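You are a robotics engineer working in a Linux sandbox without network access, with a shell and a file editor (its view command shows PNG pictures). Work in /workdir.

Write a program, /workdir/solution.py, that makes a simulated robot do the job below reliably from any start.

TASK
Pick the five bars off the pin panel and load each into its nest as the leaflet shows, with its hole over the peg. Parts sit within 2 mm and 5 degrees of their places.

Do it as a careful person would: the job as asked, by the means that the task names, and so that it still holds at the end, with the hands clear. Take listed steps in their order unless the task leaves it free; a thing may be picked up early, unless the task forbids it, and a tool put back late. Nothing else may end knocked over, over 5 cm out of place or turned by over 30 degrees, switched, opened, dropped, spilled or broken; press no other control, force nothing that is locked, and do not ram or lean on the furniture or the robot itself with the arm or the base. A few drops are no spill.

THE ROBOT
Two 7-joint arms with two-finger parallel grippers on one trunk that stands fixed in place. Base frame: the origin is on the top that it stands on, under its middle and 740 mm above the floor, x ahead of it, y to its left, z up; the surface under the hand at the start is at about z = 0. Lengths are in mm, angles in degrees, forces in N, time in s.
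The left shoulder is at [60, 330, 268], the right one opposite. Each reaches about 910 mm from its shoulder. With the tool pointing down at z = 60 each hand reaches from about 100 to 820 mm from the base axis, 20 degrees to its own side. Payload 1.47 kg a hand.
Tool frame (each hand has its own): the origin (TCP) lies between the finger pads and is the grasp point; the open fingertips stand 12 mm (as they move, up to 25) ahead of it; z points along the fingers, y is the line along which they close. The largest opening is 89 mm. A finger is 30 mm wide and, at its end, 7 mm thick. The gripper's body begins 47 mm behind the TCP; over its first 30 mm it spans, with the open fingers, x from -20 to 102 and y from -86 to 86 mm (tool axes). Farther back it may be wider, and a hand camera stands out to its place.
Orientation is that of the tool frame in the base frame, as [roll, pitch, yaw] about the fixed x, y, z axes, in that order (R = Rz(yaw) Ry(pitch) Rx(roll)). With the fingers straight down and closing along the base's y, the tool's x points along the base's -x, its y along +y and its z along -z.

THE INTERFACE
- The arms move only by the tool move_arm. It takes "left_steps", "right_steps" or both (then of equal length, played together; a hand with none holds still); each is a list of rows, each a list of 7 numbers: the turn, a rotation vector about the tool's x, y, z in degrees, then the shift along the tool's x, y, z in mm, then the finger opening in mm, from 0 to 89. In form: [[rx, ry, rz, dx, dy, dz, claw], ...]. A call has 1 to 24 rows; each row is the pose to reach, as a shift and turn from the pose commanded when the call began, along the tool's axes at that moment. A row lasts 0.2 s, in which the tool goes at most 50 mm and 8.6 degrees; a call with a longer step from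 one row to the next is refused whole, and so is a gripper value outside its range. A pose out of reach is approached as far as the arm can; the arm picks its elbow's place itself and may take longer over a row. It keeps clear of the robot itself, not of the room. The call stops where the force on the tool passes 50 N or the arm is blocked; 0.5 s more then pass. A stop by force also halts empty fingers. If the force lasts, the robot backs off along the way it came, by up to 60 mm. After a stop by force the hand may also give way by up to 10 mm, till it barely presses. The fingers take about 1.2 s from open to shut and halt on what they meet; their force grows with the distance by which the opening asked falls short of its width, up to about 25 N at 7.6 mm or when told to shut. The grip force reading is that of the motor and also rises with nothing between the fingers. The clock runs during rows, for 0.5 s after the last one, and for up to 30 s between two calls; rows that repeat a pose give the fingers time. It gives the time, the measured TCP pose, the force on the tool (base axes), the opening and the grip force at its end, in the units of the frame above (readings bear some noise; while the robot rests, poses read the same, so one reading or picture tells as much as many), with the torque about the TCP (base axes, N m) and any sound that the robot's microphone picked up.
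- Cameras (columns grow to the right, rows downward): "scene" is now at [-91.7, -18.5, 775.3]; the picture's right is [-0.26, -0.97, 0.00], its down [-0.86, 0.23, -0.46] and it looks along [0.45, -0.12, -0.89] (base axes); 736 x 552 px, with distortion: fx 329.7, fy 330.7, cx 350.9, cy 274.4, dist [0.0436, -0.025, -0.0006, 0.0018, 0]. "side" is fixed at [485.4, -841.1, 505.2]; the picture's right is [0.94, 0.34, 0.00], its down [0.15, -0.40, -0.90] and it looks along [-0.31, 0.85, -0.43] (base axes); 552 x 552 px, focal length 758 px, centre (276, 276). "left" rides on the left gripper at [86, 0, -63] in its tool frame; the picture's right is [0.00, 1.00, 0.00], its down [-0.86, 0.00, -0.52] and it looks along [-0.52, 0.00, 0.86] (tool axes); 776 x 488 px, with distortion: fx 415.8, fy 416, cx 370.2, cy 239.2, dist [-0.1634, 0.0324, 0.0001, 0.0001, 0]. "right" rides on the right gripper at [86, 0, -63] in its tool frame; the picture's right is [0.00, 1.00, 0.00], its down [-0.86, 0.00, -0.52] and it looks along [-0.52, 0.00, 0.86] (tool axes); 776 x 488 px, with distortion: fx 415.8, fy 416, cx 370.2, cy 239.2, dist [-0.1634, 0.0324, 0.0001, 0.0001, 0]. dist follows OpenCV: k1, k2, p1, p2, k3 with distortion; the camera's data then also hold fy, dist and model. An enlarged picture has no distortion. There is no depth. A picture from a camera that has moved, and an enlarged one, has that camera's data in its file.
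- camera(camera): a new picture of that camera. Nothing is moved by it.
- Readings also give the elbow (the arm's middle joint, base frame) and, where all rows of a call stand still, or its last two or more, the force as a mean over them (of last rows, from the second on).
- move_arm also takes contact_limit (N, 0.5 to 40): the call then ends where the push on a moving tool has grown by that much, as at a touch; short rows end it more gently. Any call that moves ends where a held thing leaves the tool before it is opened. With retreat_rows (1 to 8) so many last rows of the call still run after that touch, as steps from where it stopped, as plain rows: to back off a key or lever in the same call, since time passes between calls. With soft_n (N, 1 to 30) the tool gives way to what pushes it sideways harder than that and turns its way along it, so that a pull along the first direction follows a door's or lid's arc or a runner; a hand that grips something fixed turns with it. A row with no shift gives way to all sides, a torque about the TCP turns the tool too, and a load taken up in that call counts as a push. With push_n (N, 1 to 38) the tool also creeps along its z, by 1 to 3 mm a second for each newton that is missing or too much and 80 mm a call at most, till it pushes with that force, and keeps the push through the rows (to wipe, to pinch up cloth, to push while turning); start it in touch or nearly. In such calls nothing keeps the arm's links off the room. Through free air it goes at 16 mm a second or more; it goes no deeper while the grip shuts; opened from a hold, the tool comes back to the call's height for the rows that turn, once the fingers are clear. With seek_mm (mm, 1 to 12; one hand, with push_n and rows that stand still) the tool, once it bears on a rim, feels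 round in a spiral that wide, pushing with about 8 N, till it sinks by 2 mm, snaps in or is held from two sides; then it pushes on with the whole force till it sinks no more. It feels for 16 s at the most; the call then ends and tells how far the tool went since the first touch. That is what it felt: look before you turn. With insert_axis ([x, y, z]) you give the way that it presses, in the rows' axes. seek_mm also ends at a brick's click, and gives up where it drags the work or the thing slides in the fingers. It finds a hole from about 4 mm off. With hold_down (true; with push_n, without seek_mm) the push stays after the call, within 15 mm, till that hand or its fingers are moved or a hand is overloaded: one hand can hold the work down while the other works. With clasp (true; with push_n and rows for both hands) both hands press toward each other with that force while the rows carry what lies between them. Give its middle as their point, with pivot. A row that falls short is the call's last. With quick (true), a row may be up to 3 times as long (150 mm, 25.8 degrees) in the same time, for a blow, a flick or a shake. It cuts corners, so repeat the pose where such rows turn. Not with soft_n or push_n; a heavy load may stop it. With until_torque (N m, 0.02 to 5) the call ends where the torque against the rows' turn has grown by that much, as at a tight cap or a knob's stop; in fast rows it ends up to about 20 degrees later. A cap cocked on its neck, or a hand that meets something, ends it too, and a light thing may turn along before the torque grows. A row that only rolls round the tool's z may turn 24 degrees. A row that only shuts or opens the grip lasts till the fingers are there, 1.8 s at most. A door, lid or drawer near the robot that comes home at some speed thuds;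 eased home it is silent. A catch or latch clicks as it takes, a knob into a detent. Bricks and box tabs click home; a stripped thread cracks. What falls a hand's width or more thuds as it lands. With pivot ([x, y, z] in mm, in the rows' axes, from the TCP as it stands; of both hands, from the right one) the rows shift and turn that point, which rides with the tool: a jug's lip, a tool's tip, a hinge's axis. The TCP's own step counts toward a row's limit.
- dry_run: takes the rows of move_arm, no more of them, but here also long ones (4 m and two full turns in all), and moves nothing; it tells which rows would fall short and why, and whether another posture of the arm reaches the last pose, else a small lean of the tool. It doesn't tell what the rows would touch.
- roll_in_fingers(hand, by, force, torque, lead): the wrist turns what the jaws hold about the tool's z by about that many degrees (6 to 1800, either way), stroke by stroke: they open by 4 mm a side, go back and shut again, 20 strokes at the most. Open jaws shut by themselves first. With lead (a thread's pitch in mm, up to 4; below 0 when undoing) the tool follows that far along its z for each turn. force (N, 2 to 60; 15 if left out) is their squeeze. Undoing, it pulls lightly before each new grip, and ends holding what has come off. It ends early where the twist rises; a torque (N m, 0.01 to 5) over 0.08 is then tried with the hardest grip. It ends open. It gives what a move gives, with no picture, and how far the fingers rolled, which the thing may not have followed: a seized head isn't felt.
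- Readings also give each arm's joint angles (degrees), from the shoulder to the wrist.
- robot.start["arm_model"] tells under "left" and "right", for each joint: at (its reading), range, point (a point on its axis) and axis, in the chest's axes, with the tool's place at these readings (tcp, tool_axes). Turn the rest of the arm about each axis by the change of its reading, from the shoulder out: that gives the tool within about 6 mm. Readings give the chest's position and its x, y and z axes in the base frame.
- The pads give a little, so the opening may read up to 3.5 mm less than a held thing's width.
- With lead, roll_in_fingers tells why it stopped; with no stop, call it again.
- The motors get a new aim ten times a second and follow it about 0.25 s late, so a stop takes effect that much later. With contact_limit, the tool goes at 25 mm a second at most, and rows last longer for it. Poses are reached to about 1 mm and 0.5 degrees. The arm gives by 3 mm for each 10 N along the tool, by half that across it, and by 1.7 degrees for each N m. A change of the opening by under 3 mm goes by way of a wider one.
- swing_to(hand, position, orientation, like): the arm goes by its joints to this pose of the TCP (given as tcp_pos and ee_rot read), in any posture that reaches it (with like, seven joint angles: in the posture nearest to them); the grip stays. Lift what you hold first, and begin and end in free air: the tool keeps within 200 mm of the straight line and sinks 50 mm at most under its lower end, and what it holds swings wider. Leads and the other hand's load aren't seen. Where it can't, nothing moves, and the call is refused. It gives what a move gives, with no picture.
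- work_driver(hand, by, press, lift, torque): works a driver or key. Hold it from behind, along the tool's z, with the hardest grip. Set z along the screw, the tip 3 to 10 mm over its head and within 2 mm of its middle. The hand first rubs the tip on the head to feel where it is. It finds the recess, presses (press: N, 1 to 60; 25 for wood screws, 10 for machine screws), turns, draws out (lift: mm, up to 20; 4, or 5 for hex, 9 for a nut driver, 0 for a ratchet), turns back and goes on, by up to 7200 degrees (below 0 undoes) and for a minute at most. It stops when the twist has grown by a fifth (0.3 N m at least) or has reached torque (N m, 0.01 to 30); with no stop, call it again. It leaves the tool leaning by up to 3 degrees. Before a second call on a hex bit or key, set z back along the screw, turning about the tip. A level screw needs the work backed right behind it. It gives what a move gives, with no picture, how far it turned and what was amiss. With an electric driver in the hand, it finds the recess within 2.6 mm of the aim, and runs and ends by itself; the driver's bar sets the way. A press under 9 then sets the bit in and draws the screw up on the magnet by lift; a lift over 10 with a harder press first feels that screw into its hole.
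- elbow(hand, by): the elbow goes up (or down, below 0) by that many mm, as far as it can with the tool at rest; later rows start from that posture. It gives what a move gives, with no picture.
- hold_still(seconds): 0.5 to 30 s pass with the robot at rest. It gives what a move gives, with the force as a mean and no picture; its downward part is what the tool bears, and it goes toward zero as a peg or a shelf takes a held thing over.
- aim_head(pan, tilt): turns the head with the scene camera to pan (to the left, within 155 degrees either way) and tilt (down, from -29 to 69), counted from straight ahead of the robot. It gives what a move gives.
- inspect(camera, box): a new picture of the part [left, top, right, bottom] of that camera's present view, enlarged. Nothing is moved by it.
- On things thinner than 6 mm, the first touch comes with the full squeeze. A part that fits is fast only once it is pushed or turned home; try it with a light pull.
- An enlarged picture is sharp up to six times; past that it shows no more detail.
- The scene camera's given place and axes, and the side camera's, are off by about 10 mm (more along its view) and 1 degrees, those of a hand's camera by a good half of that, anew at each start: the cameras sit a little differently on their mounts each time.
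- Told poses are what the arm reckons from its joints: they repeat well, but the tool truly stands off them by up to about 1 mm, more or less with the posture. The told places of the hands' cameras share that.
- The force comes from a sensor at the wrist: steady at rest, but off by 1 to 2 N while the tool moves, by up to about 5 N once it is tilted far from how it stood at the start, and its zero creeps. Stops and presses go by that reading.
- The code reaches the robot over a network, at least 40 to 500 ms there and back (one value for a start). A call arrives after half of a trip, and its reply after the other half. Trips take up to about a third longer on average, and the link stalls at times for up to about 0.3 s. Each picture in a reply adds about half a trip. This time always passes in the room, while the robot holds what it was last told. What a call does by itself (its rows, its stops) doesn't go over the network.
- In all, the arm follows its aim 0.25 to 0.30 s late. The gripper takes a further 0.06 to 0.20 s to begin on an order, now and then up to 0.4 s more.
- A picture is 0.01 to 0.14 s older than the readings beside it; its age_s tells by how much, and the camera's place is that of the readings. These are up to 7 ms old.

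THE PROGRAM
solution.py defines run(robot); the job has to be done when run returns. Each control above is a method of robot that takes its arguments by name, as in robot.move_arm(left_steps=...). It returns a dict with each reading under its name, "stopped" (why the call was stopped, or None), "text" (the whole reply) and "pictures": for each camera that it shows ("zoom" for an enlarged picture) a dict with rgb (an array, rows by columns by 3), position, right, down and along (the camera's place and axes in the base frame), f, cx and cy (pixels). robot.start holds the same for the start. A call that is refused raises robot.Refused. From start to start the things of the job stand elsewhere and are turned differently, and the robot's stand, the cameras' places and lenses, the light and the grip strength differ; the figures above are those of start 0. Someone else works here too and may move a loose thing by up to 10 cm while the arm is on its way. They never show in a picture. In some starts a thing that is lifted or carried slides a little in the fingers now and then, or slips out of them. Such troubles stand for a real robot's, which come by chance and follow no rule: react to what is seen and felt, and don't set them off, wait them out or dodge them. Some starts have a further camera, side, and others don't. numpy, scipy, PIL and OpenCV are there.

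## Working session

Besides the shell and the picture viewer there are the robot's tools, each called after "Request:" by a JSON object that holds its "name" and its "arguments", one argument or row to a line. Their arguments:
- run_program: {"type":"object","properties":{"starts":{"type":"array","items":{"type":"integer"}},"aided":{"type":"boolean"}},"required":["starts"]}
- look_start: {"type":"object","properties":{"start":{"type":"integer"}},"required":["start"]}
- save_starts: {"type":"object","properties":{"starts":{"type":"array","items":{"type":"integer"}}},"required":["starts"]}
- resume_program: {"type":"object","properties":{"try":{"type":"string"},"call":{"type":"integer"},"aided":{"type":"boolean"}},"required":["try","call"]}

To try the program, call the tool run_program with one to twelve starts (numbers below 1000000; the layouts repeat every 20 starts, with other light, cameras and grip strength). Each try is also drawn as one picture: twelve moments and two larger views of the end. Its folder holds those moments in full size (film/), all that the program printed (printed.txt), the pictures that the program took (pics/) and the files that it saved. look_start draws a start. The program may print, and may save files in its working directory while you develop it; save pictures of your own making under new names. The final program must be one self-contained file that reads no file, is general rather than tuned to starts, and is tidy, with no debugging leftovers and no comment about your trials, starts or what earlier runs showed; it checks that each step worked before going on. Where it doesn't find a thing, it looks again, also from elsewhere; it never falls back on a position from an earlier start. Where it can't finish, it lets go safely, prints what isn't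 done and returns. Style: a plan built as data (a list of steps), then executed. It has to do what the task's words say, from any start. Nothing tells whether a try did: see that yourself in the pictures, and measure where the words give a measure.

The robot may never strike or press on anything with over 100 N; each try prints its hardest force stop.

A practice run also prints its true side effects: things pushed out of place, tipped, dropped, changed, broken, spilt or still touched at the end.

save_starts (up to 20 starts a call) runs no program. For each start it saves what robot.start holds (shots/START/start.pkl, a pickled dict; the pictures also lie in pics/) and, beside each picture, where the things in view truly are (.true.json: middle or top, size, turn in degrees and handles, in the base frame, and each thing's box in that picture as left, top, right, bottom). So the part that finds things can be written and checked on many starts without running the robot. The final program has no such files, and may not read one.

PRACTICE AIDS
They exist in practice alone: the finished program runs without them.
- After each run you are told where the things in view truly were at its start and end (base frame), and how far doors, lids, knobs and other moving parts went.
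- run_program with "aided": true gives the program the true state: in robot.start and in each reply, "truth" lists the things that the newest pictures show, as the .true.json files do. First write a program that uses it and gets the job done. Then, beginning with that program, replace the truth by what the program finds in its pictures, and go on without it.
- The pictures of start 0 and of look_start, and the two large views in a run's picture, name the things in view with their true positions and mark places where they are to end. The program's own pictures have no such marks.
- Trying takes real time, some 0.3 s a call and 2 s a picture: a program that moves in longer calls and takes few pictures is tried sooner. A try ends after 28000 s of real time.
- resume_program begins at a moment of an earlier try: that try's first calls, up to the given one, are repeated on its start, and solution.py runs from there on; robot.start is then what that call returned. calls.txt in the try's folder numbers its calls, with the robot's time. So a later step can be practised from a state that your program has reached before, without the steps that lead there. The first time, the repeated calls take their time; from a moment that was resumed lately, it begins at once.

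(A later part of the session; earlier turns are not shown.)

```bash
cd /workdir; cat src/50_bench.py src/60_arm.py src/65_grips.py
```

```text
# ---------------------------------------------------------------- what is known of the bench

class Bench:
    """The poses of the parts and bars, and how the hand camera truly sits on the tool."""

    TOOL_SLACK = np.array([0.4, 0.4, 0.4, 0.08, 0.08, 0.08])
    MOUNT_SLACK = np.array([6.0, 6.0, 6.0, 0.8, 0.8, 0.8])
    PART_SLACK = np.array([50.0, 50.0, 0.5, 10.0])

    def __init__(self):
        self.parts, self.bars = {}, {}
        self.mount_error = np.zeros(6)
        self.survey = []
        self.head_pan = 0.0
        self.white = np.ones(3)

    @property
    def mount(self):
        return CAMERA @ small(self.mount_error)

    def sight(self, view, names, reaches):
        """(part, point on it, pixel) of every mark that is found within its kind's reach."""
        sightings = []
        for name in names:
            for mark in PARTS[name].marks:
                if mark.kind in reaches:
                    pixel = sight_mark(view, self.parts[name] @ mark.pose, mark, reaches[mark.kind])
                    if pixel is not None:
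                        sightings.append((name, mark.pose[:3, 3], pixel))
        return sightings

    def tie(self, view, calibrating=False):
        """Correct a hand picture's pose by the marks in it; when calibrating, the mount and parts too."""
        names = [name for name in ("panel", "fixture") if name in self.parts]
        if calibrating and view not in self.survey:
            self.survey.append(view)
        for reaches in ({"disc": 22}, {"disc": 3, "screw": 2.5}) if calibrating else ({"disc": 3, "screw": 2},):
            view.sightings = self.sight(view, names, reaches)
            self.adjust(self.survey if calibrating else [view], names if calibrating else [])

    def adjust(self, views, free_parts):
        """Bundle adjustment of the views' poses and, if parts are free, of those and the mount."""
        shared = 6 + 4 * len(free_parts) if free_parts else 0
        start = np.concatenate(([self.mount_error] if shared else [])
                               + [np.r_[self.parts[n][:3, 3], heading(self.parts[n])] for n in free_parts]
                               + [view.slack for view in views])
        part_start = start[6:shared].reshape(-1, 4) * [1, 1, 0, 1]

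        def unpack(x):
            placed = x[6:shared].reshape(-1, 4)
            parts = {**self.parts, **{n: frame(p[:3], p[3]) for n, p in zip(free_parts, placed)}}
            return (x[:6] if shared else self.mount_error), placed, parts, x[shared:].reshape(-1, 6)

        def misfit(x):
            error, placed, parts, slacks = unpack(x)
            mount = CAMERA @ small(error)
            terms = [error / self.MOUNT_SLACK, (placed - part_start) / self.PART_SLACK, slacks / self.TOOL_SLACK]
            for view, slack in zip(views, slacks):
                if view.sightings:
                    points = [put(parts[name], point) for name, point, _ in view.sightings]
                    off = view.pixels(points, view.tool @ small(slack) @ mount) - [s[2] for s in view.sightings]
                    terms.append(off / 0.25 / (1 + (off / 0.5) ** 2) ** 0.25)
            return np.concatenate([term.ravel() for term in terms])

        self.mount_error, _, self.parts, slacks = unpack(least_squares(misfit, start, x_scale="jac", max_nfev=30).x)
        for view, slack in zip(views, slacks):
            view.slack, view.pose = slack, view.tool @ small(slack) @ self.mount

    def spans(self, name):
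        """Whether the survey has seen marks at both ends of a part, so that no station is miscounted."""
        ys = [point[1] for view in self.survey for part, point, _ in view.sightings if part == name]
        return len(ys) >= 8 and min(ys) < -100 and max(ys) > 100

    def fit_leaflet(self, view):
        """Set the leaflet's pose by its printed discs in this view; False if too few of them show."""
        for reach in (10, 3):
            sightings = self.sight(view, ["leaflet"], {"disc": reach})
            if len(sightings) < 6:
                return False
            points, pixels = (np.array([s[k] for s in sightings]) for k in (1, 2))
            pose = self.parts["leaflet"]
            fit = least_squares(lambda x: (view.pixels(put(frame((*x[:2], 0), x[2]), points)) - pixels).ravel(),
                                [*pose[:2, 3], heading(pose)], loss="soft_l1")
            self.parts["leaflet"] = frame((*fit.x[:2], 0), fit.x[2])
        return True

    def read_plan(self, view):
        """The nest of each colour, from the leaflet's drawing of the loaded fixture; None if it is unclear."""
        sheet, strips = self.parts["leaflet"] @ SHEET, []
        for y in PLAN_Y:
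            pixel = sight_mark(view, sheet @ frame((PLAN_DISC_X, y, 0)), LEAFLET.marks[0], 4)
            strips.append(plane(sheet @ frame((PLAN_BAR_X, y, 0)), 8, 1.5, 0.5))
            if pixel is None or not view.shows(strips[-1]).all():
                return None
        paper = put(self.parts["leaflet"], LEAFLET.light)
        white = 0.75 * np.median(view.colours(paper)[view.shows(paper)], axis=0)
        plan = match_colours([colour_misfits([view], strip, white) for strip in strips], list(LOOKS))
        return plan if len(plan) == len(LOOKS) else None

    def find_bars(self, views, middle, radius, tops, spread):
        """Note the poses of the missing bars that these views show near a place, with their tops at such heights."""
        missing = [colour for colour in LOOKS if colour not in self.bars]
        guesses = [guess for view, top in product(views, tops) for guess in bar_guesses(view, (*middle[:2], top), radius)]
        tried, found, misfits, matches = [], [], [], {}
        for _, guess in sorted(guesses, key=lambda guess: -guess[0]):
            if len(matches) == len(missing) or len(tried) >= 10 + len(missing):
                break
            if (self.is_taken(guess, found) or not self.could_lie(guess)
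                    or any(np.linalg.norm(between(guess, other)) < 6 for other in tried)):
                continue
            tried.append(guess)
            bar = settle_bar(views, guess, spread)
            if support(views, bar) > 0.7 and hole_evidence(views, bar) > 0.6 and hole_miss(views, bar) < 1.5 and not self.is_taken(bar, found):
                found.append(rested(views, bar))
                misfits.append(colour_misfits(views, plane(raised(bar, BAR_HALF[2]), 21, 2, 1.0), self.white))
                matches = match_colours(misfits, missing)
        self.bars.update({colour: found[k] for colour, k in matches.items()})

    def is_taken(self, pose, found):
        """Whether a pose lies along a bar that is known already."""
        ends = put(pose, [[-20, 0, 0], [20, 0, 0]])
        return any(np.all(np.abs(local(bar, ends)[:, :2]) < (60, 10)) for bar in [*self.bars.values(), *found])

    def could_lie(self, bar):
        """Whether a bar at about this pose would be neither sunk in the things nor afloat above them."""
        under = self.heights(put(bar, BAR_HULL))
        return under.min() - 7 < bar[2, 3] - BAR_HALF[2] < under.max() + 8

    def nest(self, number):
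        return self.parts["fixture"] @ frame((0, STATIONS[number], NEST_FLOOR + BAR_HALF[2]))

    def free_cradles(self, colour):
        """The poses in which a bar could be laid on the panel's rests."""
        cradles = [self.parts["panel"] @ frame((x, y, REST_TOP + BAR_HALF[2]), yaw)
                   for x, y, yaw in product((0, -5, 5), STATIONS, (0, 180))]
        others = [bar for other, bar in self.bars.items() if other != colour]
        return [cradle for cradle in cradles
                if not any(np.all(np.abs(local(cradle, put(bar, BAR_HULL))[:, :2]) < (39, 9), axis=1).any() for bar in others)]

    def heights(self, points, margin=0.0, without=None):
        """How high the things reach under these points, if each is grown sideways by margin."""
        groups = [(pose, PARTS[name].blocks) for name, pose in self.parts.items()]
        groups.append((frame(yaw=self.head_pan), MAST_BLOCKS))
        for colour, bar in self.bars.items():
            if colour != without:
                half_y, half_z = np.abs(bar[2, [2, 1]]) @ [[6.5, 3], [3, 6.5]]
                slope, run = bar[2, 0], np.sqrt(1 - bar[2, 0] ** 2)
                slices = [(x * run, 0, 7, half_y, half_z + x * slope + 7 * abs(slope)) for x in range(-28, 29, 14)]
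                groups.append((frame(bar[:3, 3], heading(bar)), slices))
        top = np.zeros(points.shape[:-1])
        for pose, blocks in groups:
            x, y, _ = np.moveaxis(local(pose, points), -1, 0)
            left, right, near, far = y.max() + margin, y.min() - margin, x.min() - margin, x.max() + margin
            for at_x, at_y, half_x, half_y, height in blocks:
                if near - half_x < at_x < far + half_x and right - half_y < at_y < left + half_y:
                    inside = (np.abs(x - at_x) < half_x + margin) & (np.abs(y - at_y) < half_y + margin)
                    top[inside] = np.maximum(top[inside], pose[2, 3] + height)
        if "leaflet" in self.parts:
            x, y, _ = np.moveaxis(local(self.parts["leaflet"], points), -1, 0)
            slope = np.minimum((x + margin + LEAFLET_BERTH) / np.tan(np.radians(SHEET_LEAN)), SHEET_HEIGHT)
            behind = (np.abs(y) < SHEET_HALF_WIDTH + margin + LEAFLET_BERTH) & (x < 200 + margin)
            top = np.where(behind, np.maximum(top, slope), top)
        return top

    def headroom(self, tools, points, margin, without=None):
        """For each tool pose, the least height of these tool points over the things."""
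        tools = np.asarray(tools)
        placed = points @ tools[:, :3, :3].transpose(0, 2, 1) + tools[:, None, :3, 3]
        return (placed[..., 2] - self.heights(placed, margin, without)).min(1)


# ---------------------------------------------------------------- moving

def tool_yaw(pose):
    return np.degrees(np.arctan2(-pose[..., 0, 1], pose[..., 1, 1]))


def in_rows(start, poses, step, turn=7.0):
    """These poses with enough others between them that no row is longer than step or turn."""
    rows = []
    for pose in poses:
        change = between(start, pose)
        count = max(1, int(np.ceil(max(np.linalg.norm(change[:3]) / step, np.linalg.norm(change[3:]) / turn) - 1e-6)))
        rows += [start @ small(change * k / count) for k in range(1, count + 1)]
        start = pose
    return rows


def arc(start, end, turn):
    """Poses along the straight line from start to end, while the tool turns by turn about the vertical."""
    level = [frame(yaw=-tool_yaw(pose)) @ pose for pose in (start, end)]
    tilt = between(*level) * [0, 0, 0, 1, 1, 1]
    shift = end[:3, 3] - start[:3, 3]
    count = int(np.ceil(max(np.linalg.norm(shift) / 28, np.hypot(turn, np.linalg.norm(tilt)) / 6.5, 1)))
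    poses = []
    for share in np.arange(1, count + 1) / count:
        pose = frame(yaw=tool_yaw(start) + turn * share) @ level[0] @ small(tilt * share)
        pose[:3, 3] = start[:3, 3] + shift * share
        poses.append(pose)
    return poses


class Arm:
    """One arm. pose is where the tool reads; aim is where it was last told to be."""

    def __init__(self, robot, side):
        self.robot, self.side = robot, side
        self.base = np.add(robot.start["arm_model"][side]["point"][0], robot.start["chest position"])
        self.read(robot.start)
        self.aim, self.opening = self.pose, self.gap

    def read(self, reply):
        self.pose = frame(reply[self.side + "_tcp_pos"], *reply[self.side + "_ee_rot"][::-1])
        self.gap = reply[self.side + "_finger_gap"]
        self.joints = reply[self.side + "_joint angles"]

    def steps(self, poses):
        rows, before = [], np.zeros(3)
        for pose in poses:
            shift, turn = np.split(between(self.aim, pose), 2)
            before = min(turn, turn - 360 * unit(turn), key=lambda way: np.linalg.norm(way - before))
            rows.append(np.r_[before, shift, self.opening].tolist())
        return {self.side + "_steps": rows}

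    def move(self, poses, step=30.0, **options):
        """Go through the poses. Returns None, or why the robot stopped the move."""
        rows = in_rows(self.aim, poses, step)
        for first in range(0, len(rows), 24):
            batch = rows[first:first + 24]
            reply = self.robot.move_arm(**self.steps(batch), **options)
            self.read(reply)
            off = between(batch[-1], self.pose)
            if reply["stopped"] or np.linalg.norm(off[:3]) > 4 or np.linalg.norm(off[3:]) > 2:
                self.aim = self.pose
                if reply["stopped"]:
                    return reply["stopped"]
                raise OutOfReach("the arm fell short")
            self.aim = batch[-1] @ small(0.15 * off)
        return None

    def grip(self, opening):
        self.opening = opening
        self.move([self.aim])

    def trim(self):
        """Count the next shifts from where the tool reads."""
        self.aim = frame(self.pose[:3, 3] - self.aim[:3, 3]) @ self.aim

    def reaches(self, rows):
        try:
            return "every row is in reach" in self.robot.dry_run(**self.steps(rows))["text"]
        except self.robot.Refused:
            return False

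    def raise_elbow(self):
        """Bring the elbow up again if it has sunk toward the side where it brings the arm against the trunk."""
        if self.joints[2] > 10:
            with suppress(self.robot.Refused):
                self.read(self.robot.elbow(hand=self.side, by=150))
                self.aim = self.pose

    def swing(self, pose):
        """Go to a pose by the joints, into the posture with the elbow up. False if the arm cannot."""
        angles = Rotation.from_matrix(pose[:3, :3]).as_euler("xyz", degrees=True)
        upright = [float(self.bearing(pose)), -20, 0, 120, 0, 80, float(self.twist(pose))]
        try:
            reply = self.robot.swing_to(hand=self.side, position=pose[:3, 3].tolist(),
                                        orientation=angles.tolist(), like=upright)
        except self.robot.Refused:
            return False
        self.read(reply)
        self.aim = self.pose
        return not reply["stopped"]

    def wrist_offset(self, pose):
        """Where the wrist stands from the arm's base, seen from above."""
        return pose[..., :2, 3] - WRIST_BEHIND * pose[..., :2, 2] - self.base[:2]

    def bearing(self, pose):
        return np.angle(self.wrist_offset(pose) @ [1, 1j], deg=True)

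    def twist(self, pose):
        """The last joint's angle at a pose, with the elbow up."""
        return wrap(self.bearing(pose) - tool_yaw(pose) + 180)

    def is_easy(self, poses):
        """Which poses keep the wrist clear of the shoulder, and the elbow and last joint clear of their ends."""
        to_wrist = poses[:, :3, 3] - WRIST_BEHIND * poses[:, :3, 2] - self.base
        along = np.sum(to_wrist * poses[:, :3, 2], axis=1)
        span = np.hypot(np.sqrt(np.sum(to_wrist ** 2, axis=1) - along ** 2) - WRIST_OFFSET, along)
        return ((np.linalg.norm(to_wrist[:, :2], axis=1) > WRIST_ROOM - 6) & (span > TIGHTEST_FOLD)
                & (np.abs(self.twist(poses)) < EASY_TWIST + 6))

    def untwisted(self, pose):
        """The pose, turned about the vertical as far as it takes to keep the last joint from its end."""
        excess = self.twist(pose) - np.clip(self.twist(pose), -EASY_TWIST, EASY_TWIST)
        return frame(pose[:3, 3], excess) @ frame(-pose[:3, 3]) @ pose

    def eased(self, pose, room=WRIST_ROOM, share=1.0):
        """The pose, tipped about the TCP as far as it takes to keep the wrist from the shoulder."""
        out = self.wrist_offset(pose)
        lack = np.clip((room - np.linalg.norm(out)) / WRIST_BEHIND, 0, 0.6)
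        tip = small(np.r_[0, 0, 0, unit(np.array([-out[1], out[0], 0])) * np.degrees(np.arcsin(lack)) * share])
        eased = tip @ pose
        eased[:3, 3] = pose[:3, 3]
        return eased

    def turn_to(self, pose):
        """The turn about the vertical that leads to a pose without passing the last joint's end."""
        turn = wrap(tool_yaw(pose) - tool_yaw(self.aim))
        last_joint = self.joints[6] + wrap(self.bearing(pose) - self.bearing(self.aim)) - turn
        return turn + 360 * np.round((last_joint - self.twist(pose)) / 360)


# ---------------------------------------------------------------- choosing a grip

Transfer = namedtuple("Transfer", "grasp opening goal")
OPENINGS = (22.0, 18.0)


def grasps_with(least_depth):
    """Tool poses in a bar's frame, the best first: deep, upright and at the middle.

    Both corners of each fingertip reach at least least_depth below the bar's top.
    """
    ranked = []
    for facing, lean, along, depth in product((0, 180), range(-18, 19, 3), np.arange(-21, 22, 1.5), (10, 7.5, 5, 4.2, 3.5)):
        if depth - FINGER_HALF_WIDTH * abs(np.tan(np.radians(lean))) >= least_depth:
            tool = pointing_down((along, 0, BAR_HALF[2] - depth), facing, lean) @ frame((0, 0, -fingertip(13)))
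            ranked.append((abs(along) + 0.4 * abs(lean) + 20 / (depth - 2.5) + facing / 1000, tool))
    return np.array([tool for _, tool in sorted(ranked, key=lambda grasp: grasp[0])])


FIRM_GRASPS, ALL_GRASPS = grasps_with(1.5), grasps_with(-2)


def usable(bench, arm, colour, tools, opening, margin):
    """Which of these tool poses the arm takes with ease, with fingers and body clear of all other things."""
    fine = arm.is_easy(tools)
    for points, aside, above in ((finger_ends(opening), margin, 0.6), (hand_hull(opening), 4, 4)):
        if fine.any():
            fine[fine] = bench.headroom(tools[fine], points, aside, colour) > above
    return fine


def choose_transfer(bench, arm, colour, nest):
    """How to take a bar and where to: its nest, or else a cradle from which it can be taken there."""
    def fitting(grasps, bar, opening, margin):
        return grasps[usable(bench, arm, colour, bar @ grasps, opening, margin)]

    bar = bench.bars[colour]
    cradles = sorted(bench.free_cradles(colour), key=lambda cradle: np.linalg.norm((cradle - bar)[:3, 3]) // 50)
    last_grasps = fitting(FIRM_GRASPS, nest, OPENINGS[-1], 1.6)
    for grasps, margins in ((FIRM_GRASPS, (2.6, 1.6)), (ALL_GRASPS, (1.6, 0.8))):
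        takes = [(fitting(grasps, bar, opening, margin), opening, margin) for margin, opening in product(margins, OPENINGS)]
        for goal, (found, opening, margin) in product([nest] + cradles, takes):
            found = fitting(found, goal, opening, margin)
            if len(found) and (goal is nest or len(fitting(last_grasps, goal, OPENINGS[-1], 1.6))):
                return Transfer(found[0], opening, goal)
    return None
```

```bash
cd /workdir; cat src/70_job.py
```

```text
# ---------------------------------------------------------------- the job

CARRY_HEIGHT, CLEAR_HEIGHT, OVER_LEAFLET, SWING_HEIGHT = 112.0, 220.0, 330.0, 360.0
GRIP_GATE, PLACE_GATE = 15.0, 11.5


class Job:
    def __init__(self, robot):
        self.robot = robot
        self.arm, self.spare = Arm(robot, "right"), Arm(robot, "left")
        self.bench = Bench()
        self.nests, self.last_seen, self.leaflet_view = None, {}, None
        self.held, self.gripped, self.in_hand = None, None, None

    # -- looking

    def look(self, box=None, calibrating=False):
        """A picture of the hand camera, tied to the marks that it shows."""
        if box is None:
            picture = self.robot.camera(camera="right")["pictures"]["right"]
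        else:
            picture = self.robot.inspect(camera="right", box=[int(v) for v in box])["pictures"]["zoom"]
        view = View(picture)
        view.tool = view.told @ np.linalg.inv(CAMERA)
        view.tool[:3, 3] = self.arm.pose[:3, 3]
        view.pose = view.tool @ self.bench.mount
        view.mask_fingers(self.bench.mount, self.arm.gap)
        self.bench.tie(view, calibrating)
        return view

    def viewpoint(self, target, yaw, slant, distance):
        """Tool pose that shows the target clear of the fingers, along a line slant off the vertical."""
        pose = self.arm.eased(pointing_down(target, yaw, 20 - slant))
        for _ in range(2):
            in_view = put(pose @ CAMERA, distance * unit(np.array([0, -0.2, 1])))
            pose = self.arm.eased(frame(target - in_view) @ pose)
        return pose

    def look_at(self, target, yaw, slant, distance, **how):
        """Go where the target can be seen and take a picture; None if no such place is in reach."""
        for more_slant, farther in ((0, 0), (0, 50), (12, 50), (-12, 100)):
            if self.travel(self.viewpoint(target, yaw, slant + more_slant, distance + farther)):
                return self.look(**how)
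        return None

    # -- travelling

    def is_free(self, poses):
        opening = max(self.arm.gap, self.arm.opening)
        points = np.r_[hand_hull(opening), finger_ends(opening)]
        if self.held:
            points = np.r_[points, put(self.in_hand, BAR_HULL)]
        if "leaflet" not in self.bench.parts:
            return min(put(pose, points)[:, 2].min() for pose in poses) > SHEET_HEIGHT + 10
        return self.bench.headroom(poses, points, 6, self.held).min() > 4

    def routes(self, goal):
        """Ways to a pose: up, across with a turn, and down; the low and direct ones first."""
        start = self.arm.aim
        lowest = CARRY_HEIGHT if "leaflet" in self.bench.parts else OVER_LEAFLET
        middle = self.bench.parts["panel"][:3, 3] if "panel" in self.bench.parts else start[:3, 3]
        turn = self.arm.turn_to(goal)
        for floor in (lowest, lowest + 70, OVER_LEAFLET + 20):
            top, over = (raised(pose, max(0, floor - pose[2, 3])) for pose in (start, goal))
            ways = [[(over, turn)]]
            if abs(turn) > 40:
                for spot in (top[:3, 3], (*middle[:2], floor), over[:3, 3]):
                    before, after = top.copy(), over.copy()
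                    before[:3, 3] = after[:3, 3] = spot
                    ways.append([(before, 0), (after, turn), (over, 0)])
                ways.insert(1, ways.pop(0))
            for way in ways:
                across = [top]
                for pose, by in way:
                    if np.linalg.norm(between(across[-1], pose)) > 0.01 or by:
                        across += arc(across[-1], pose, by)
                across = [self.arm.eased(pose, WRIST_ROOM_ON_THE_WAY, min(1, k / 3, (len(across) - 1 - k) / 3))
                          for k, pose in enumerate(across)]
                if self.is_free(across):
                    yield across[int(floor <= start[2, 3]):] + [goal] * int(floor > goal[2, 3] or len(across) == 1)

    def follow(self, route):
        """Go along a route, each leg after a dry run of it."""
        rows = in_rows(self.arm.aim, route, 29, 6.8)
        for first in range(0, len(rows), 23):
            self.arm.raise_elbow()
            if not self.arm.reaches(rows[first:first + 23]):
                raise OutOfReach("the way is out of reach")
            self.go(rows[first:first + 23])

    def travel(self, goal, may_unwind=True):
        """Go to a pose by a clear route; where the arm cannot go on, by the next one. False if none is left."""
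        for tried in range(8):
            for route in islice(self.routes(goal), tried, tried + 1):
                with suppress(OutOfReach):
                    self.follow(route)
                    return True
        return may_unwind and self.arm.is_easy(goal[None])[0] and self.unwind(goal) and self.travel(goal, False)

    def hover(self, tool, height):
        """Go to a place over a pose. False unless the arm can come down to that pose from there."""
        if not self.travel(backed_off(tool, height)):
            return False
        self.arm.raise_elbow()
        return self.arm.reaches(in_rows(self.arm.aim, [tool], 20))

    def go(self, poses, **options):
        """Move through poses. With a contact limit, tells whether a touch ended the move."""
        stop = self.arm.move(poses, **options)
        if self.held and self.arm.gap < 4:
            self.lose()
        if stop and not ("contact_limit" in options and "as much as was asked" in stop):
            raise Setback(stop)
        return bool(stop)

    def rise(self, height=CARRY_HEIGHT):
        if self.arm.aim[2, 3] < height - 1:
            self.go([raised(self.arm.aim, height - self.arm.aim[2, 3])], step=12)

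    def close_in(self, tool, view):
        """Bring the tool truly to a pose, by how far off it reads in this view.

        The joints stick a little, but alike whenever they come the same way. So the tool always
        comes from above, and does so again with its aim corrected until it is there.
        """
        arm, wanted = self.arm, tool @ np.linalg.inv(small(view.slack))
        for _ in range(4):
            miss = between(wanted, arm.pose)
            if np.linalg.norm(miss[:2]) < 0.35 and abs(miss[2]) < 1 and np.linalg.norm(miss[3:]) < 0.9:
                break
            self.go([backed_off(wanted, 7), backed_off(wanted, 3), wanted], step=9)
            arm.trim()
        return wanted

    def lower(self, gate, by, limit):
        """Go straight down from a pose until something is touched. Returns how far down the tool came."""
        goal = frame(gate[:3, 3] - self.arm.aim[:3, 3]) @ self.arm.aim
        self.go([backed_off(goal, -by)], step=1.0, contact_limit=limit)
        return np.linalg.norm((gate - self.arm.pose)[:3, 3])

    # -- steps of the survey

    def find_panel(self):
        """Find the pin panel roughly with the head camera, turning the head if it is not in view."""
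        self.bench, picture = Bench(), self.robot.start["pictures"]["scene"]
        for pan in (None, 0, -40, 40, -80, 80):
            if pan is not None:
                self.robot.aim_head(pan=pan, tilt=62)
                picture = self.robot.camera(camera="scene")["pictures"]["scene"]
            panel = find_parts(View(picture)).get("panel")
            if panel is not None:
                self.bench.parts["panel"] = panel
                return
        raise Setback("the pin panel is not in view")

    def make_room(self):
        """Turn the mast's bracket square to the panel and park the left hand high and aside."""
        panel, spare = self.bench.parts["panel"], self.spare
        self.bench.head_pan = float(np.clip(heading(panel), -150, 150))
        self.robot.aim_head(pan=self.bench.head_pan, tilt=62)
        spots = [spare.base + (300 * np.cos(a), 300 * np.sin(a), 0) for a in np.radians(np.arange(30, -70, -5))]
        depth = max(300, local(panel, spare.aim[:3, 3])[0])
        spot = next((p for p in spots if local(panel, p)[0] < depth), spots[-1])
        lifted = raised(spare.aim, max(0, OVER_LEAFLET + 30 - spare.aim[2, 3]))
        parked = spare.aim.copy()
        parked[:3, 3] = (*spot[:2], 470)
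        spare.move([lifted, parked], step=40)
        if spare.pose[2, 3] < OVER_LEAFLET:
            raise Setback("the left hand is still in the way")

    def unwind(self, pose):
        """Swing to a pose high over the bench, which leaves the arm in its plain elbow-up posture."""
        self.go([raised(self.arm.aim, max(0, SWING_HEIGHT - self.arm.aim[2, 3]))])
        return self.arm.swing(raised(pose, max(0, SWING_HEIGHT - pose[2, 3])))

    def overview(self):
        """From above the leaflet's height, find the panel, the fixture and the leaflet."""
        bench, arm = self.bench, self.arm
        panel = bench.parts.pop("panel")
        arm.opening = WIDE_OPEN
        for x, y, lean in ((60, -150, 15), (60, -280, 15), (60, 0, 12), (120, -170, 5), (110, -400, 20), (60, 200, 12)):
            pose = arm.eased(arm.untwisted(pointing_down(put(panel, (x, y, SWING_HEIGHT)), heading(panel), lean)))
            if not (self.travel(pose) if bench.survey else self.unwind(pose)):
                continue
            view = self.look()
            for name, pose in find_parts(view).items():
                if is_new(name, pose, bench.parts):
                    bench.parts[name] = pose
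            bench.tie(view, calibrating=True)
            if len(bench.parts) == len(PARTS):
                return
        missing = [name for name in PARTS if name not in bench.parts]
        bench.parts.setdefault("panel", panel)
        raise Setback("not found: " + ", ".join(missing))

    def read_leaflet(self):
        """Read from the leaflet's drawing which bar belongs in which nest."""
        bench, arm = self.bench, self.arm
        for x, y, lean in ((20, -70, 4), (0, -130, 0), (40, -10, 8)):
            leaflet = bench.parts["leaflet"]
            if not self.travel(arm.eased(arm.untwisted(pointing_down(put(leaflet, (x, y, SWING_HEIGHT)), heading(leaflet), lean)))):
                continue
            view = self.look()
            bench.parts["leaflet"] = find_parts(view).get("leaflet", leaflet)
            if not bench.fit_leaflet(view):
                continue
            drawing = view.pixels(put(bench.parts["leaflet"] @ SHEET, lattice([0, 120], [0, -205], [0])))
            zoom = self.look(box=np.clip(np.r_[drawing.min(0), drawing.max(0)], 0, np.tile(view.size, 2)))
            zoom.pose = view.pose @ np.linalg.inv(view.told) @ zoom.told
            self.nests, self.leaflet_view = bench.read_plan(zoom), view
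            if self.nests:
                bench.survey.append(view)
                return
        raise Setback("the leaflet could not be read")

    def calibrate(self):
        """See panel and fixture from both sides, which fixes their poses and the camera's mount."""
        bench = self.bench
        self.arm.opening = 22
        for name, side, y, slant in (("panel", 0, 0, 2), ("fixture", 0, 0, 4), ("fixture", 180, 0, 26),
                                     ("panel", 180, -55, 24), ("panel", 180, 55, 14)):
            part = bench.parts[name]
            place = put(part, (-10, y, 30)), heading(part) + side, slant, 225
            if abs(self.arm.twist(self.viewpoint(*place))) < EASY_TWIST:
                self.look_at(*place, calibrating=True)
        if not (bench.spans("panel") and bench.spans("fixture")):
            raise Setback("the marks on the panel and the fixture could not be confirmed")
        bench.fit_leaflet(self.leaflet_view)

    def find_bars(self):
        """Find the five bars in the survey's pictures of the panel."""
        bench = self.bench
        panel = bench.parts["panel"]
        views = [view for view in bench.survey if view.pose[2, 3] < SWING_HEIGHT and view.shows(put(panel, [[0, 0, 30]]))[0]]
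        grey = put(panel, PANEL.light)
        bench.white = np.median(np.concatenate([view.colours(grey)[view.shows(grey)] for view in views]), axis=0)
        bench.find_bars(views, panel[:3, 3], 170, [34], LYING)
        for colour in LOOKS:
            self.last_seen[colour] = bench.bars.get(colour, panel)[:3, 3]

    # -- keeping track of the bars

    def forget(self, colour):
        self.last_seen[colour] = self.bench.bars.pop(colour)[:3, 3]

    def lose(self):
        colour, self.held = self.held, None
        self.last_seen[colour] = self.arm.pose[:3, 3]
        raise Setback(f"the {colour} bar has left the fingers")

    def search(self, colour):
        """Look for a bar round where it was last, then on the panel and fixture, then farther out."""
        bench, last = self.bench, self.last_seen[colour] * (1, 1, 0)
        spots = [last] + sorted((put(bench.parts[name], (0, y, 0)) for name in ("panel", "fixture") for y in (-80, 80)),
                                key=lambda spot: np.linalg.norm(spot - last))
        spots += [last + 150 * np.array([np.cos(a), np.sin(a), 0]) for a in np.radians(np.arange(0, 360, 60))]
        self.arm.opening = WIDE_OPEN
        for spot in spots:
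            yaw = self.arm.bearing(frame(spot)) + 180
            places = [put(frame(spot, yaw), (0, side, 25)) for side in (-45, 45)]
            views = [view for place, slant in zip(places, (24, 12)) if (view := self.look_at(place, yaw, slant, 240))]
            if views:
                bench.find_bars(views, spot, 125, [6, 20, 34, 52], FALLEN)
            if colour in bench.bars:
                return
        raise Setback(f"the {colour} bar is not to be seen")

    def refit(self, colour, views):
        """Measure a bar afresh where it is thought to be; if it is not there, it counts as missing."""
        bar = track_bar(views, self.bench.bars[colour])
        print('   refit', colour, between(self.bench.bars[colour], bar), round(support(views, bar, IS_SIDE), 2), round(support(views, bar, ~IS_SIDE, 2), 2), round(hole_miss(views, bar), 2))
        if not is_there(views, bar):
            self.forget(colour)
            raise Setback(f"the {colour} bar is not where it was")
        self.bench.bars[colour] = bar

    def look_in_hand(self):
        """Measure how the bar sits between the fingers. Returns the picture of the surroundings."""
        view = self.look()
        whole = view.from_tool(self.bench.mount)
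        corners = whole.pixels(put(self.in_hand, BAR_HULL))
        zoom = self.look(box=np.clip(np.r_[corners.min(0) - 35, corners.max(0) + 35], 0, np.tile(view.size, 2)))
        near = [whole, zoom.from_tool(self.bench.mount)]
        bar = fit_held_bar(near, self.gripped, self.in_hand)
        print('   hand', self.held, between(self.gripped, bar), round(support(near, bar, IS_SIDE), 2), round(support(near, bar, ~IS_SIDE, 2), 2), len(view.sightings))
        if not is_there(near, bar):
            raise Setback(f"the {self.held} bar cannot be made out in the fingers")
        self.in_hand = bar
        return view

    def is_seated(self, colour):
        if colour not in self.bench.bars:
            return False
        off = between(self.bench.nest(self.nests[colour]), self.bench.bars[colour])
        return np.all(np.abs(off) < (3, 1.8, 2, 8, 3, 3))

    # -- handling

    def pick(self, colour):
        """Take a bar, measuring it twice on the way down. Returns where it is to go."""
        bench, arm = self.bench, self.arm
        transfer = choose_transfer(bench, arm, colour, bench.nest(self.nests[colour]))
        if transfer is None:
            raise Blocked(f"the fingers have no room at the {colour} bar")
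        print('  pick', colour, 'z', round(bench.bars[colour][2, 3], 1), 'tip', put(transfer.grasp, [0, 0, 24.7]), 'lean', round(np.degrees(np.arcsin(transfer.grasp[0, 2]))), transfer.opening, 'to', transfer.goal[:3, 3])
        arm.opening, tool = transfer.opening, bench.bars[colour] @ transfer.grasp
        if not self.hover(tool, 58):
            raise Blocked(f"the {colour} bar is out of reach")
        views = []
        for _ in range(2):
            views.append(self.look())
            self.refit(colour, views)
            tool = bench.bars[colour] @ transfer.grasp
            if not usable(bench, arm, colour, tool[None], transfer.opening, 0.4)[0]:
                raise Setback(f"the {colour} bar has shifted")
            gate = self.close_in(backed_off(tool, GRIP_GATE), views[-1])
        if self.lower(gate, GRIP_GATE, 5) < GRIP_GATE - 1.5:
            for other in [other for other, bar in bench.bars.items() if np.linalg.norm((bar - tool)[:2, 3]) < 80]:
                self.forget(other)
            raise Setback(f"the fingers met something beside the {colour} bar")
        arm.grip(0)
        off = between(np.linalg.inv(transfer.grasp), np.linalg.inv(arm.pose @ small(views[-1].slack)) @ bench.bars[colour])
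        print('   grip', off, arm.gap)
        self.forget(colour)
        if not 10.5 < arm.gap < 14.5:
            raise Setback(f"the fingers closed to {arm.gap} mm on the {colour} bar")
        self.held, self.gripped = colour, np.linalg.inv(transfer.grasp) @ small(off * (1, 0, 1, 0, 1, 0))
        self.in_hand = self.gripped
        self.go([backed_off(arm.aim, 16)], step=4)
        self.rise()
        return transfer.goal

    def tool_for(self, goal):
        """The tool's pose when the held bar is at a goal."""
        return goal @ np.linalg.inv(self.in_hand)

    def room_to_let_go(self, goal):
        """The widest opening with which the fingers can let the held bar go at a goal, if any."""
        return next((o for o in OPENINGS if usable(self.bench, self.arm, self.held, self.tool_for(goal)[None], o, 0.4)[0]), None)

    def place(self, goal):
        """Lower the held bar into a nest or a cradle, and let it go once it is down."""
        arm, colour = self.arm, self.held
        if not self.hover(self.tool_for(goal), 42):
            raise Setback(f"the place for the {colour} bar is out of reach")
        view = self.look_in_hand()
        for nudge in (0, 0, 1.3, -1.3):
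            above = raised(goal @ frame((nudge, 0, 0)), PLACE_GATE)
            for _ in range(3):
                opening, tool = self.room_to_let_go(goal), self.tool_for(above)
                if opening is None:
                    raise Setback(f"the {colour} bar sits too far off in the fingers")
                self.close_in(tool, view)
                view = self.look_in_hand()
                if np.linalg.norm(between(tool, self.tool_for(above))) < 1.5:
                    break
            gate = self.close_in(self.tool_for(above), view)
            down = self.lower(gate, PLACE_GATE + 2.5, 7)
            print('   down', round(down - PLACE_GATE, 1), between(gate, arm.pose))
            if down > PLACE_GATE - 3.2:
                self.let_go(goal, opening)
                return
            self.go([raised(arm.aim, down + 3)], step=4)
        raise Setback(f"the {colour} bar does not go down into its place")

    def let_go(self, expected, opening):
        """Open, rise, and measure where the bar has come to lie."""
        colour, self.held = self.held, None
        self.bench.bars[colour] = expected
        self.arm.grip(opening)
        self.go([raised(self.arm.aim, 16)], step=4)
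        self.rise(self.arm.aim[2, 3] + 34)
        self.refit(colour, [self.look()])

    def put_on_bench(self):
        """Set the held bar down by touch on the nearest bare spot of the bench."""
        arm = self.arm
        spots = sorted(lattice(*[np.arange(-240, 241, 20)] * 2, [0]), key=np.linalg.norm)
        tools = np.array([frame(spot - (0, 0, arm.aim[2, 3] - 30)) @ arm.aim for spot in spots])
        tools = tools[self.bench.headroom(tools, lattice(*[np.arange(-45, 46, 15)] * 2, [22]), 10) > 0]
        for tool in tools[usable(self.bench, arm, None, raised(tools, 10), 40, 10)][:40:8]:
            if self.hover(tool, 45):
                break
        self.go([raised(arm.aim, 20 - arm.aim[2, 3])], step=1.5, contact_limit=4)
        self.last_seen[self.held], self.held = arm.pose[:3, 3], None

    def free_hand(self):
        """Leave the hand empty, open and raised. A bar that it holds goes into a free cradle, or else on the bench."""
        arm = self.arm
        with suppress(Setback):
            if self.held:
                self.rise()
                cradles = [cradle for cradle in self.bench.free_cradles(self.held) if self.room_to_let_go(cradle)]
                if cradles:
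                    self.place(min(cradles, key=lambda cradle: np.linalg.norm(between(arm.aim, self.tool_for(cradle)))))
        with suppress(Setback):
            if self.held:
                self.rise()
                self.put_on_bench()
        if self.held:
            raise Setback(f"the {self.held} bar could not be set down")
        if arm.opening < OPENINGS[-1]:
            arm.grip(OPENINGS[0])
        self.rise()

    # -- steps of the loading

    def load(self, colour):
        """Bring a bar into its nest, by way of a cradle if it cannot be gripped well where it lies."""
        for _ in range(8):
            try:
                self.free_hand()
                if colour not in self.bench.bars:
                    self.search(colour)
                if self.is_seated(colour):
                    return
                self.place(self.pick(colour))
            except Blocked:
                raise
            except Setback as setback:
                print(f"{setback}; trying again")
        if not self.is_seated(colour):
            raise Setback("it failed too often")

    def check_nests(self):
        """See from two places that each loaded bar is still in its nest, with its hole round the peg."""
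        self.free_hand()
        self.arm.opening, fixture = WIDE_OPEN, self.bench.parts["fixture"]
        views = [view for y in (-40, 40) if (view := self.look_at(put(fixture, (0, y, NEST_FLOOR)), heading(fixture), 14, 200))]
        if not views:
            raise Setback("the fixture cannot be looked at")
        for colour in filter(self.is_seated, LOOKS):
            nest = self.bench.nest(self.nests[colour])
            print('   check', colour, round(hole_miss(views, nest), 2), round(support(views, self.bench.bars[colour], IS_SIDE), 2), round(support(views, nest, IS_SIDE), 2))
            if hole_miss(views, nest) > 2 or support(views, self.bench.bars[colour], IS_SIDE) < 0.5:
                self.forget(colour)

    def withdraw(self):
        self.free_hand()
        self.rise(CLEAR_HEIGHT)

    def unloaded(self):
        """The bars that are not in their nests: those that lie highest first, the missing ones last."""
        heights = {colour: bar[2, 3] for colour, bar in self.bench.bars.items()}
        return sorted((colour for colour in LOOKS if not self.is_seated(colour)), key=lambda colour: -heights.get(colour, 0))
```

```bash
cd /workdir; cat src/80_plan.py; cat dev/drop.py dev/tail_rec.py dev/build.sh dev/lib.py dev/rep.py; ls -la runs | tail -30; df -h /workdir | tail -1
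```

```text
# ---------------------------------------------------------------- the plan

# A step that is needed by the ones after it ends its plan if it fails.
Step = namedtuple("Step", "what action arguments needed")

SURVEY = [
    Step("find the pin panel", Job.find_panel, (), True),
    Step("make room for the right hand", Job.make_room, (), True),
    Step("find the fixture and the leaflet", Job.overview, (), True),
    Step("read the leaflet", Job.read_leaflet, (), True),
    Step("measure the panel and the fixture", Job.calibrate, (), True),
    Step("find the bars", Job.find_bars, (), True),
]
CLOSING = [Step("take the hand clear", Job.withdraw, (), True)]
SURVEY_ROUNDS, LOADING_ROUNDS = 3, 4


def loading_plan(job):
    """A step for each bar that is not in its nest, and a check of all the nests."""
    return [Step(f"load the {colour} bar into nest {job.nests[colour] + 1}", Job.load, (colour,), False)
            for colour in job.unloaded()] + [Step("check the nests", Job.check_nests, (), True)]


def carry_out(job, plan):
    """Do the steps in their order. Returns whether the plan's end was reached."""
    for step in plan:
        try:
            step.action(job, *step.arguments)
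        except (Setback, job.robot.Refused) as trouble:
            print(f"could not {step.what}: {trouble}")
            if step.needed:
                return False
    return True


def run(robot):
    job, checked = Job(robot), False
    if any(carry_out(job, SURVEY) for _ in range(SURVEY_ROUNDS)):
        for _ in range(LOADING_ROUNDS):
            checked = carry_out(job, loading_plan(job))
            if checked and not job.unloaded():
                break
    carry_out(job, CLOSING)
    for colour in job.unloaded():
        print(f"NOT DONE: the {colour} bar is not in its nest")
    if not job.unloaded():
        print("all five bars are in their nests" + ("" if checked else ", but they could not be checked at the end"))


# ---- dev: deliberate drops
DROPS_PER_BAR = 2
class _Dropper:
    def __init__(s, r):
        s._r = r; s.start = r.start; s.Refused = r.Refused; s.left = None; s.count = {}
        s.rng = np.random.default_rng(int(abs(r.start['right_tcp_pos'][0] * 1000 + r.start['pictures']['scene']['rgb'].sum())))
    def __getattr__(s, n): return getattr(s._r, n)
    def move_arm(s, **kw):
        job = _JOBS[0]; c = job.held
        if not c or 'right_steps' not in kw: s.left = None; return s._r.move_arm(**kw)
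        if s.left is None: s.left = int(s.rng.uniform(3, 62)) if s.count.get(c, 0) < DROPS_PER_BAR else 10 ** 6
        rows = kw['right_steps']
        if s.left >= len(rows) or 'contact_limit' in kw: s.left = max(0, s.left - len(rows)); return s._r.move_arm(**kw)
        k = s.left; s.left = None; s.count[c] = s.count.get(c, 0) + 1
        s._r.move_arm(right_steps=rows[:k] + [r[:6] + [19] for r in rows[k:k + 3]])
        o = dict(s._r.move_arm(right_steps=[[0] * 7]))
        print('DROP', c, o['right_tcp_pos']); o['stopped'] = 'dropped on purpose'
        return o
_run0 = run
def run(robot): _run0(_Dropper(robot))


import pickle as _pk
_JOBS = []
_init = Job.__init__
def _new(self, robot): _JOBS.append(self); _init(self, robot)
Job.__init__ = _new
class _Rec:
    def __init__(s, r): s._r = r; s.start = r.start; s.Refused = r.Refused; s.log = [('start', {}, s._pack(r.start))]; s.nd = 0
    def _pack(s, o):
        o = dict(o)
        o['pictures'] = {k: {**p, 'rgb': cv2.imencode('.png', p['rgb'])[1]} for k, p in o.get('pictures', {}).items()}
        if _JOBS and hasattr(_JOBS[0], 'bench'):
            b = _JOBS[0].bench; o['bench'] = dict(parts=dict(b.parts), bars=dict(b.bars), mount=b.mount_error.copy(), held=getattr(_JOBS[0], 'held', None), in_hand=getattr(_JOBS[0], 'in_hand', None))
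        return o
    def __getattr__(s, n):
        def f(**kw):
            try: o = getattr(s._r, n)(**kw)
            except s.Refused as e:
                s.log.append((n, kw, str(e))); print('   [refused]', n, str(e)[:150]); raise
            s.log.append((n, kw, s._pack(o)))
            if n == 'dry_run' and 'every row' not in o['text']:
                s.nd += 1
                if s.nd < 3: print('   [dry %d]' % (len(s.log) - 1), o['text'][o['text'].find('('):][:110].replace('(1 is at the shoulder)',''))
            elif n != 'dry_run': s.nd = 0
            if o.get('stopped') and 'as much as was asked' not in o['stopped']: print('   [stop %d]' % (len(s.log) - 1), o['stopped'][:200])
            return o
        return f
_run = run
def run(robot):
    global _R
    _R = r = _Rec(robot)
    np.set_printoptions(precision=2, suppress=True, linewidth=170)
    try: _run(r)
    finally:
        r.log.append(('end', {}, r._pack({})))
        _pk.dump(r.log, open('log.pkl', 'wb'))
cd /workdir && cat src/[0-9]*.py $EXTRA dev/tail_rec.py > solution.py && python -c "import ast;ast.parse(open(\"solution.py\").read())"
import glob,types,sys,pickle,json,numpy as np,cv2
src=''.join(open(f).read() for f in sorted(glob.glob('/workdir/src/[0-9]*.py')))
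open('/workdir/dev/S.py','w').write(src)
import S
from S import *
np.set_printoptions(precision=2,suppress=True,linewidth=170)
def load(path):
    p=json.load(open(path.replace('.png','.json')))
    p['rgb']=cv2.imread(path)[...,::-1].copy(); return p
def xyy(T): return None if T is None else np.round([T[0,3],T[1,3],heading(T)],1).tolist()
from lib import *
def unpack(p): return {**p,'rgb':cv2.imdecode(p['rgb'],1)}
def get_log(run): return pickle.load(open(f'/workdir/runs/{run}/log.pkl','rb'))
def views(run,only=None,tie=True):
    log=get_log(run); b=Bench(); end=log[-1][2].get('bench')
    if end: b.parts=dict(end['parts']); b.mount_error=end['mount']
    out={}; last=None
    for k,(n,kw,o) in enumerate(log):
        if isinstance(o,str): continue
        if 'right_tcp_pos' in o and n!='dry_run': last=o
        if n in('camera','inspect') and kw['camera']=='right' and (only is None or k in only):
            v=View(unpack(list(o['pictures'].values())[0]))
            v.tool=v.told@np.linalg.inv(CAMERA); v.tool[:3,3]=last['right_tcp_pos']
            v.pose=v.tool@b.mount; v.mask_fingers(b.mount,last['right_finger_gap']); v.kind=n; v.rec=o; v.gap=last['right_finger_gap']
            if tie and end: b.tie(v)
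            out[k]=v
    return b,out,log
def truth(start):
    t={}
    for cam in('scene','right','left','side'):
        try: th=json.load(open(f'/workdir/shots/{start%20}/pics/000_{cam}.true.json'))['things']
        except FileNotFoundError: continue
        for x in th: t[x['name'].replace('drilled ','').replace(' bar','')]=x
    return t
drwxr-xr-x  4 agent agent 4096 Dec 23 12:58 009_start14
drwxr-xr-x  4 agent agent 4096 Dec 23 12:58 009_start15
drwxr-xr-x  4 agent agent 4096 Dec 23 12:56 009_start16
drwxr-xr-x  4 agent agent 4096 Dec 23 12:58 009_start17
drwxr-xr-x  4 agent agent 4096 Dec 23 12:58 009_start18
drwxr-xr-x  4 agent agent 4096 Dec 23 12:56 009_start2
drwxr-xr-x  4 agent agent 4096 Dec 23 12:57 009_start3
drwxr-xr-x  4 agent agent 4096 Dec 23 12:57 009_start6
drwxr-xr-x  4 agent agent 4096 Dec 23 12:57 009_start9
drwxr-xr-x  4 agent agent 4096 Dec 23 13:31 010_start0
drwxr-xr-x  4 agent agent 4096 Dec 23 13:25 010_start1
drwxr-xr-x  4 agent agent 4096 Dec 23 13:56 011_start0
drwxr-xr-x  4 agent agent 4096 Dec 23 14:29 012_start0
drwxr-xr-x  4 agent agent 4096 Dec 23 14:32 012_start1
drwxr-xr-x  4 agent agent 4096 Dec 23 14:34 012_start3
drwxr-xr-x  4 agent agent 4096 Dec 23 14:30 012_start6
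drwxr-xr-x  4 agent agent 4096 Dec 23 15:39 013_start1
drwxr-xr-x  4 agent agent 4096 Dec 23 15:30 013_start13
drwxr-xr-x  4 agent agent 4096 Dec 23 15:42 013_start22
drwxr-xr-x  4 agent agent 4096 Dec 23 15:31 013_start24
drwxr-xr-x  4 agent agent 4096 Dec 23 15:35 013_start27
drwxr-xr-x  4 agent agent 4096 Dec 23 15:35 013_start30
drwxr-xr-x  4 agent agent 4096 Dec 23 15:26 013_start35
drwxr-xr-x  4 agent agent 4096 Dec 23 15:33 013_start6
drwxr-xr-x  4 agent agent 4096 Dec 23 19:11 014_start40
drwxr-xr-x  4 agent agent 4096 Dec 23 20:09 014_start41
drwxr-xr-x  4 agent agent 4096 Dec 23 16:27 014_start43
drwxr-xr-x  4 agent agent 4096 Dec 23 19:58 014_start44
drwxr-xr-x  4 agent agent 4096 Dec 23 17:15 014_start46
drwxr-xr-x  4 agent agent 4096 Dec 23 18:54 014_start53
/dev/vda        252G  7.1G   75G   9% /
```

```bash
cd /workdir; grep -h '   hand' runs/014*/printed.txt | awk '{print $(NF-1)}' | sort -n | uniq -c | head -40; wc -l runs/014*/printed.txt; du -sh runs/014*; grep -h DROP runs/014*/printed.txt | wc -l; cat dev/ed.py; nproc; free -g
```

```text
      1 0.76
      1 0.77
      2 0.78
      1 0.83
      1 0.91
      1 0.92
      1 0.94
      1 0.95
      1 0.96
      3 0.97
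      8 0.98
     15 0.99
    140 1.0
   262 runs/014_start40/printed.txt
   143 runs/014_start41/printed.txt
   156 runs/014_start43/printed.txt
   757 runs/014_start44/printed.txt
   320 runs/014_start46/printed.txt
    89 runs/014_start53/printed.txt
  1727 total
827M	runs/014_start40
825M	runs/014_start41
113M	runs/014_start43
1.1G	runs/014_start44
275M	runs/014_start46
742M	runs/014_start53
45
def sub(path,a,b):
    path='/workdir/src/'+path
    s=open(path).read(); assert s.count(a)==1,(path,a,s.count(a)); open(path,'w').write(s.replace(a,b))
2
               total        used        free      shared  buff/cache   available
Mem:               3           0           3           0           0           3
Swap:              0           0           0
```

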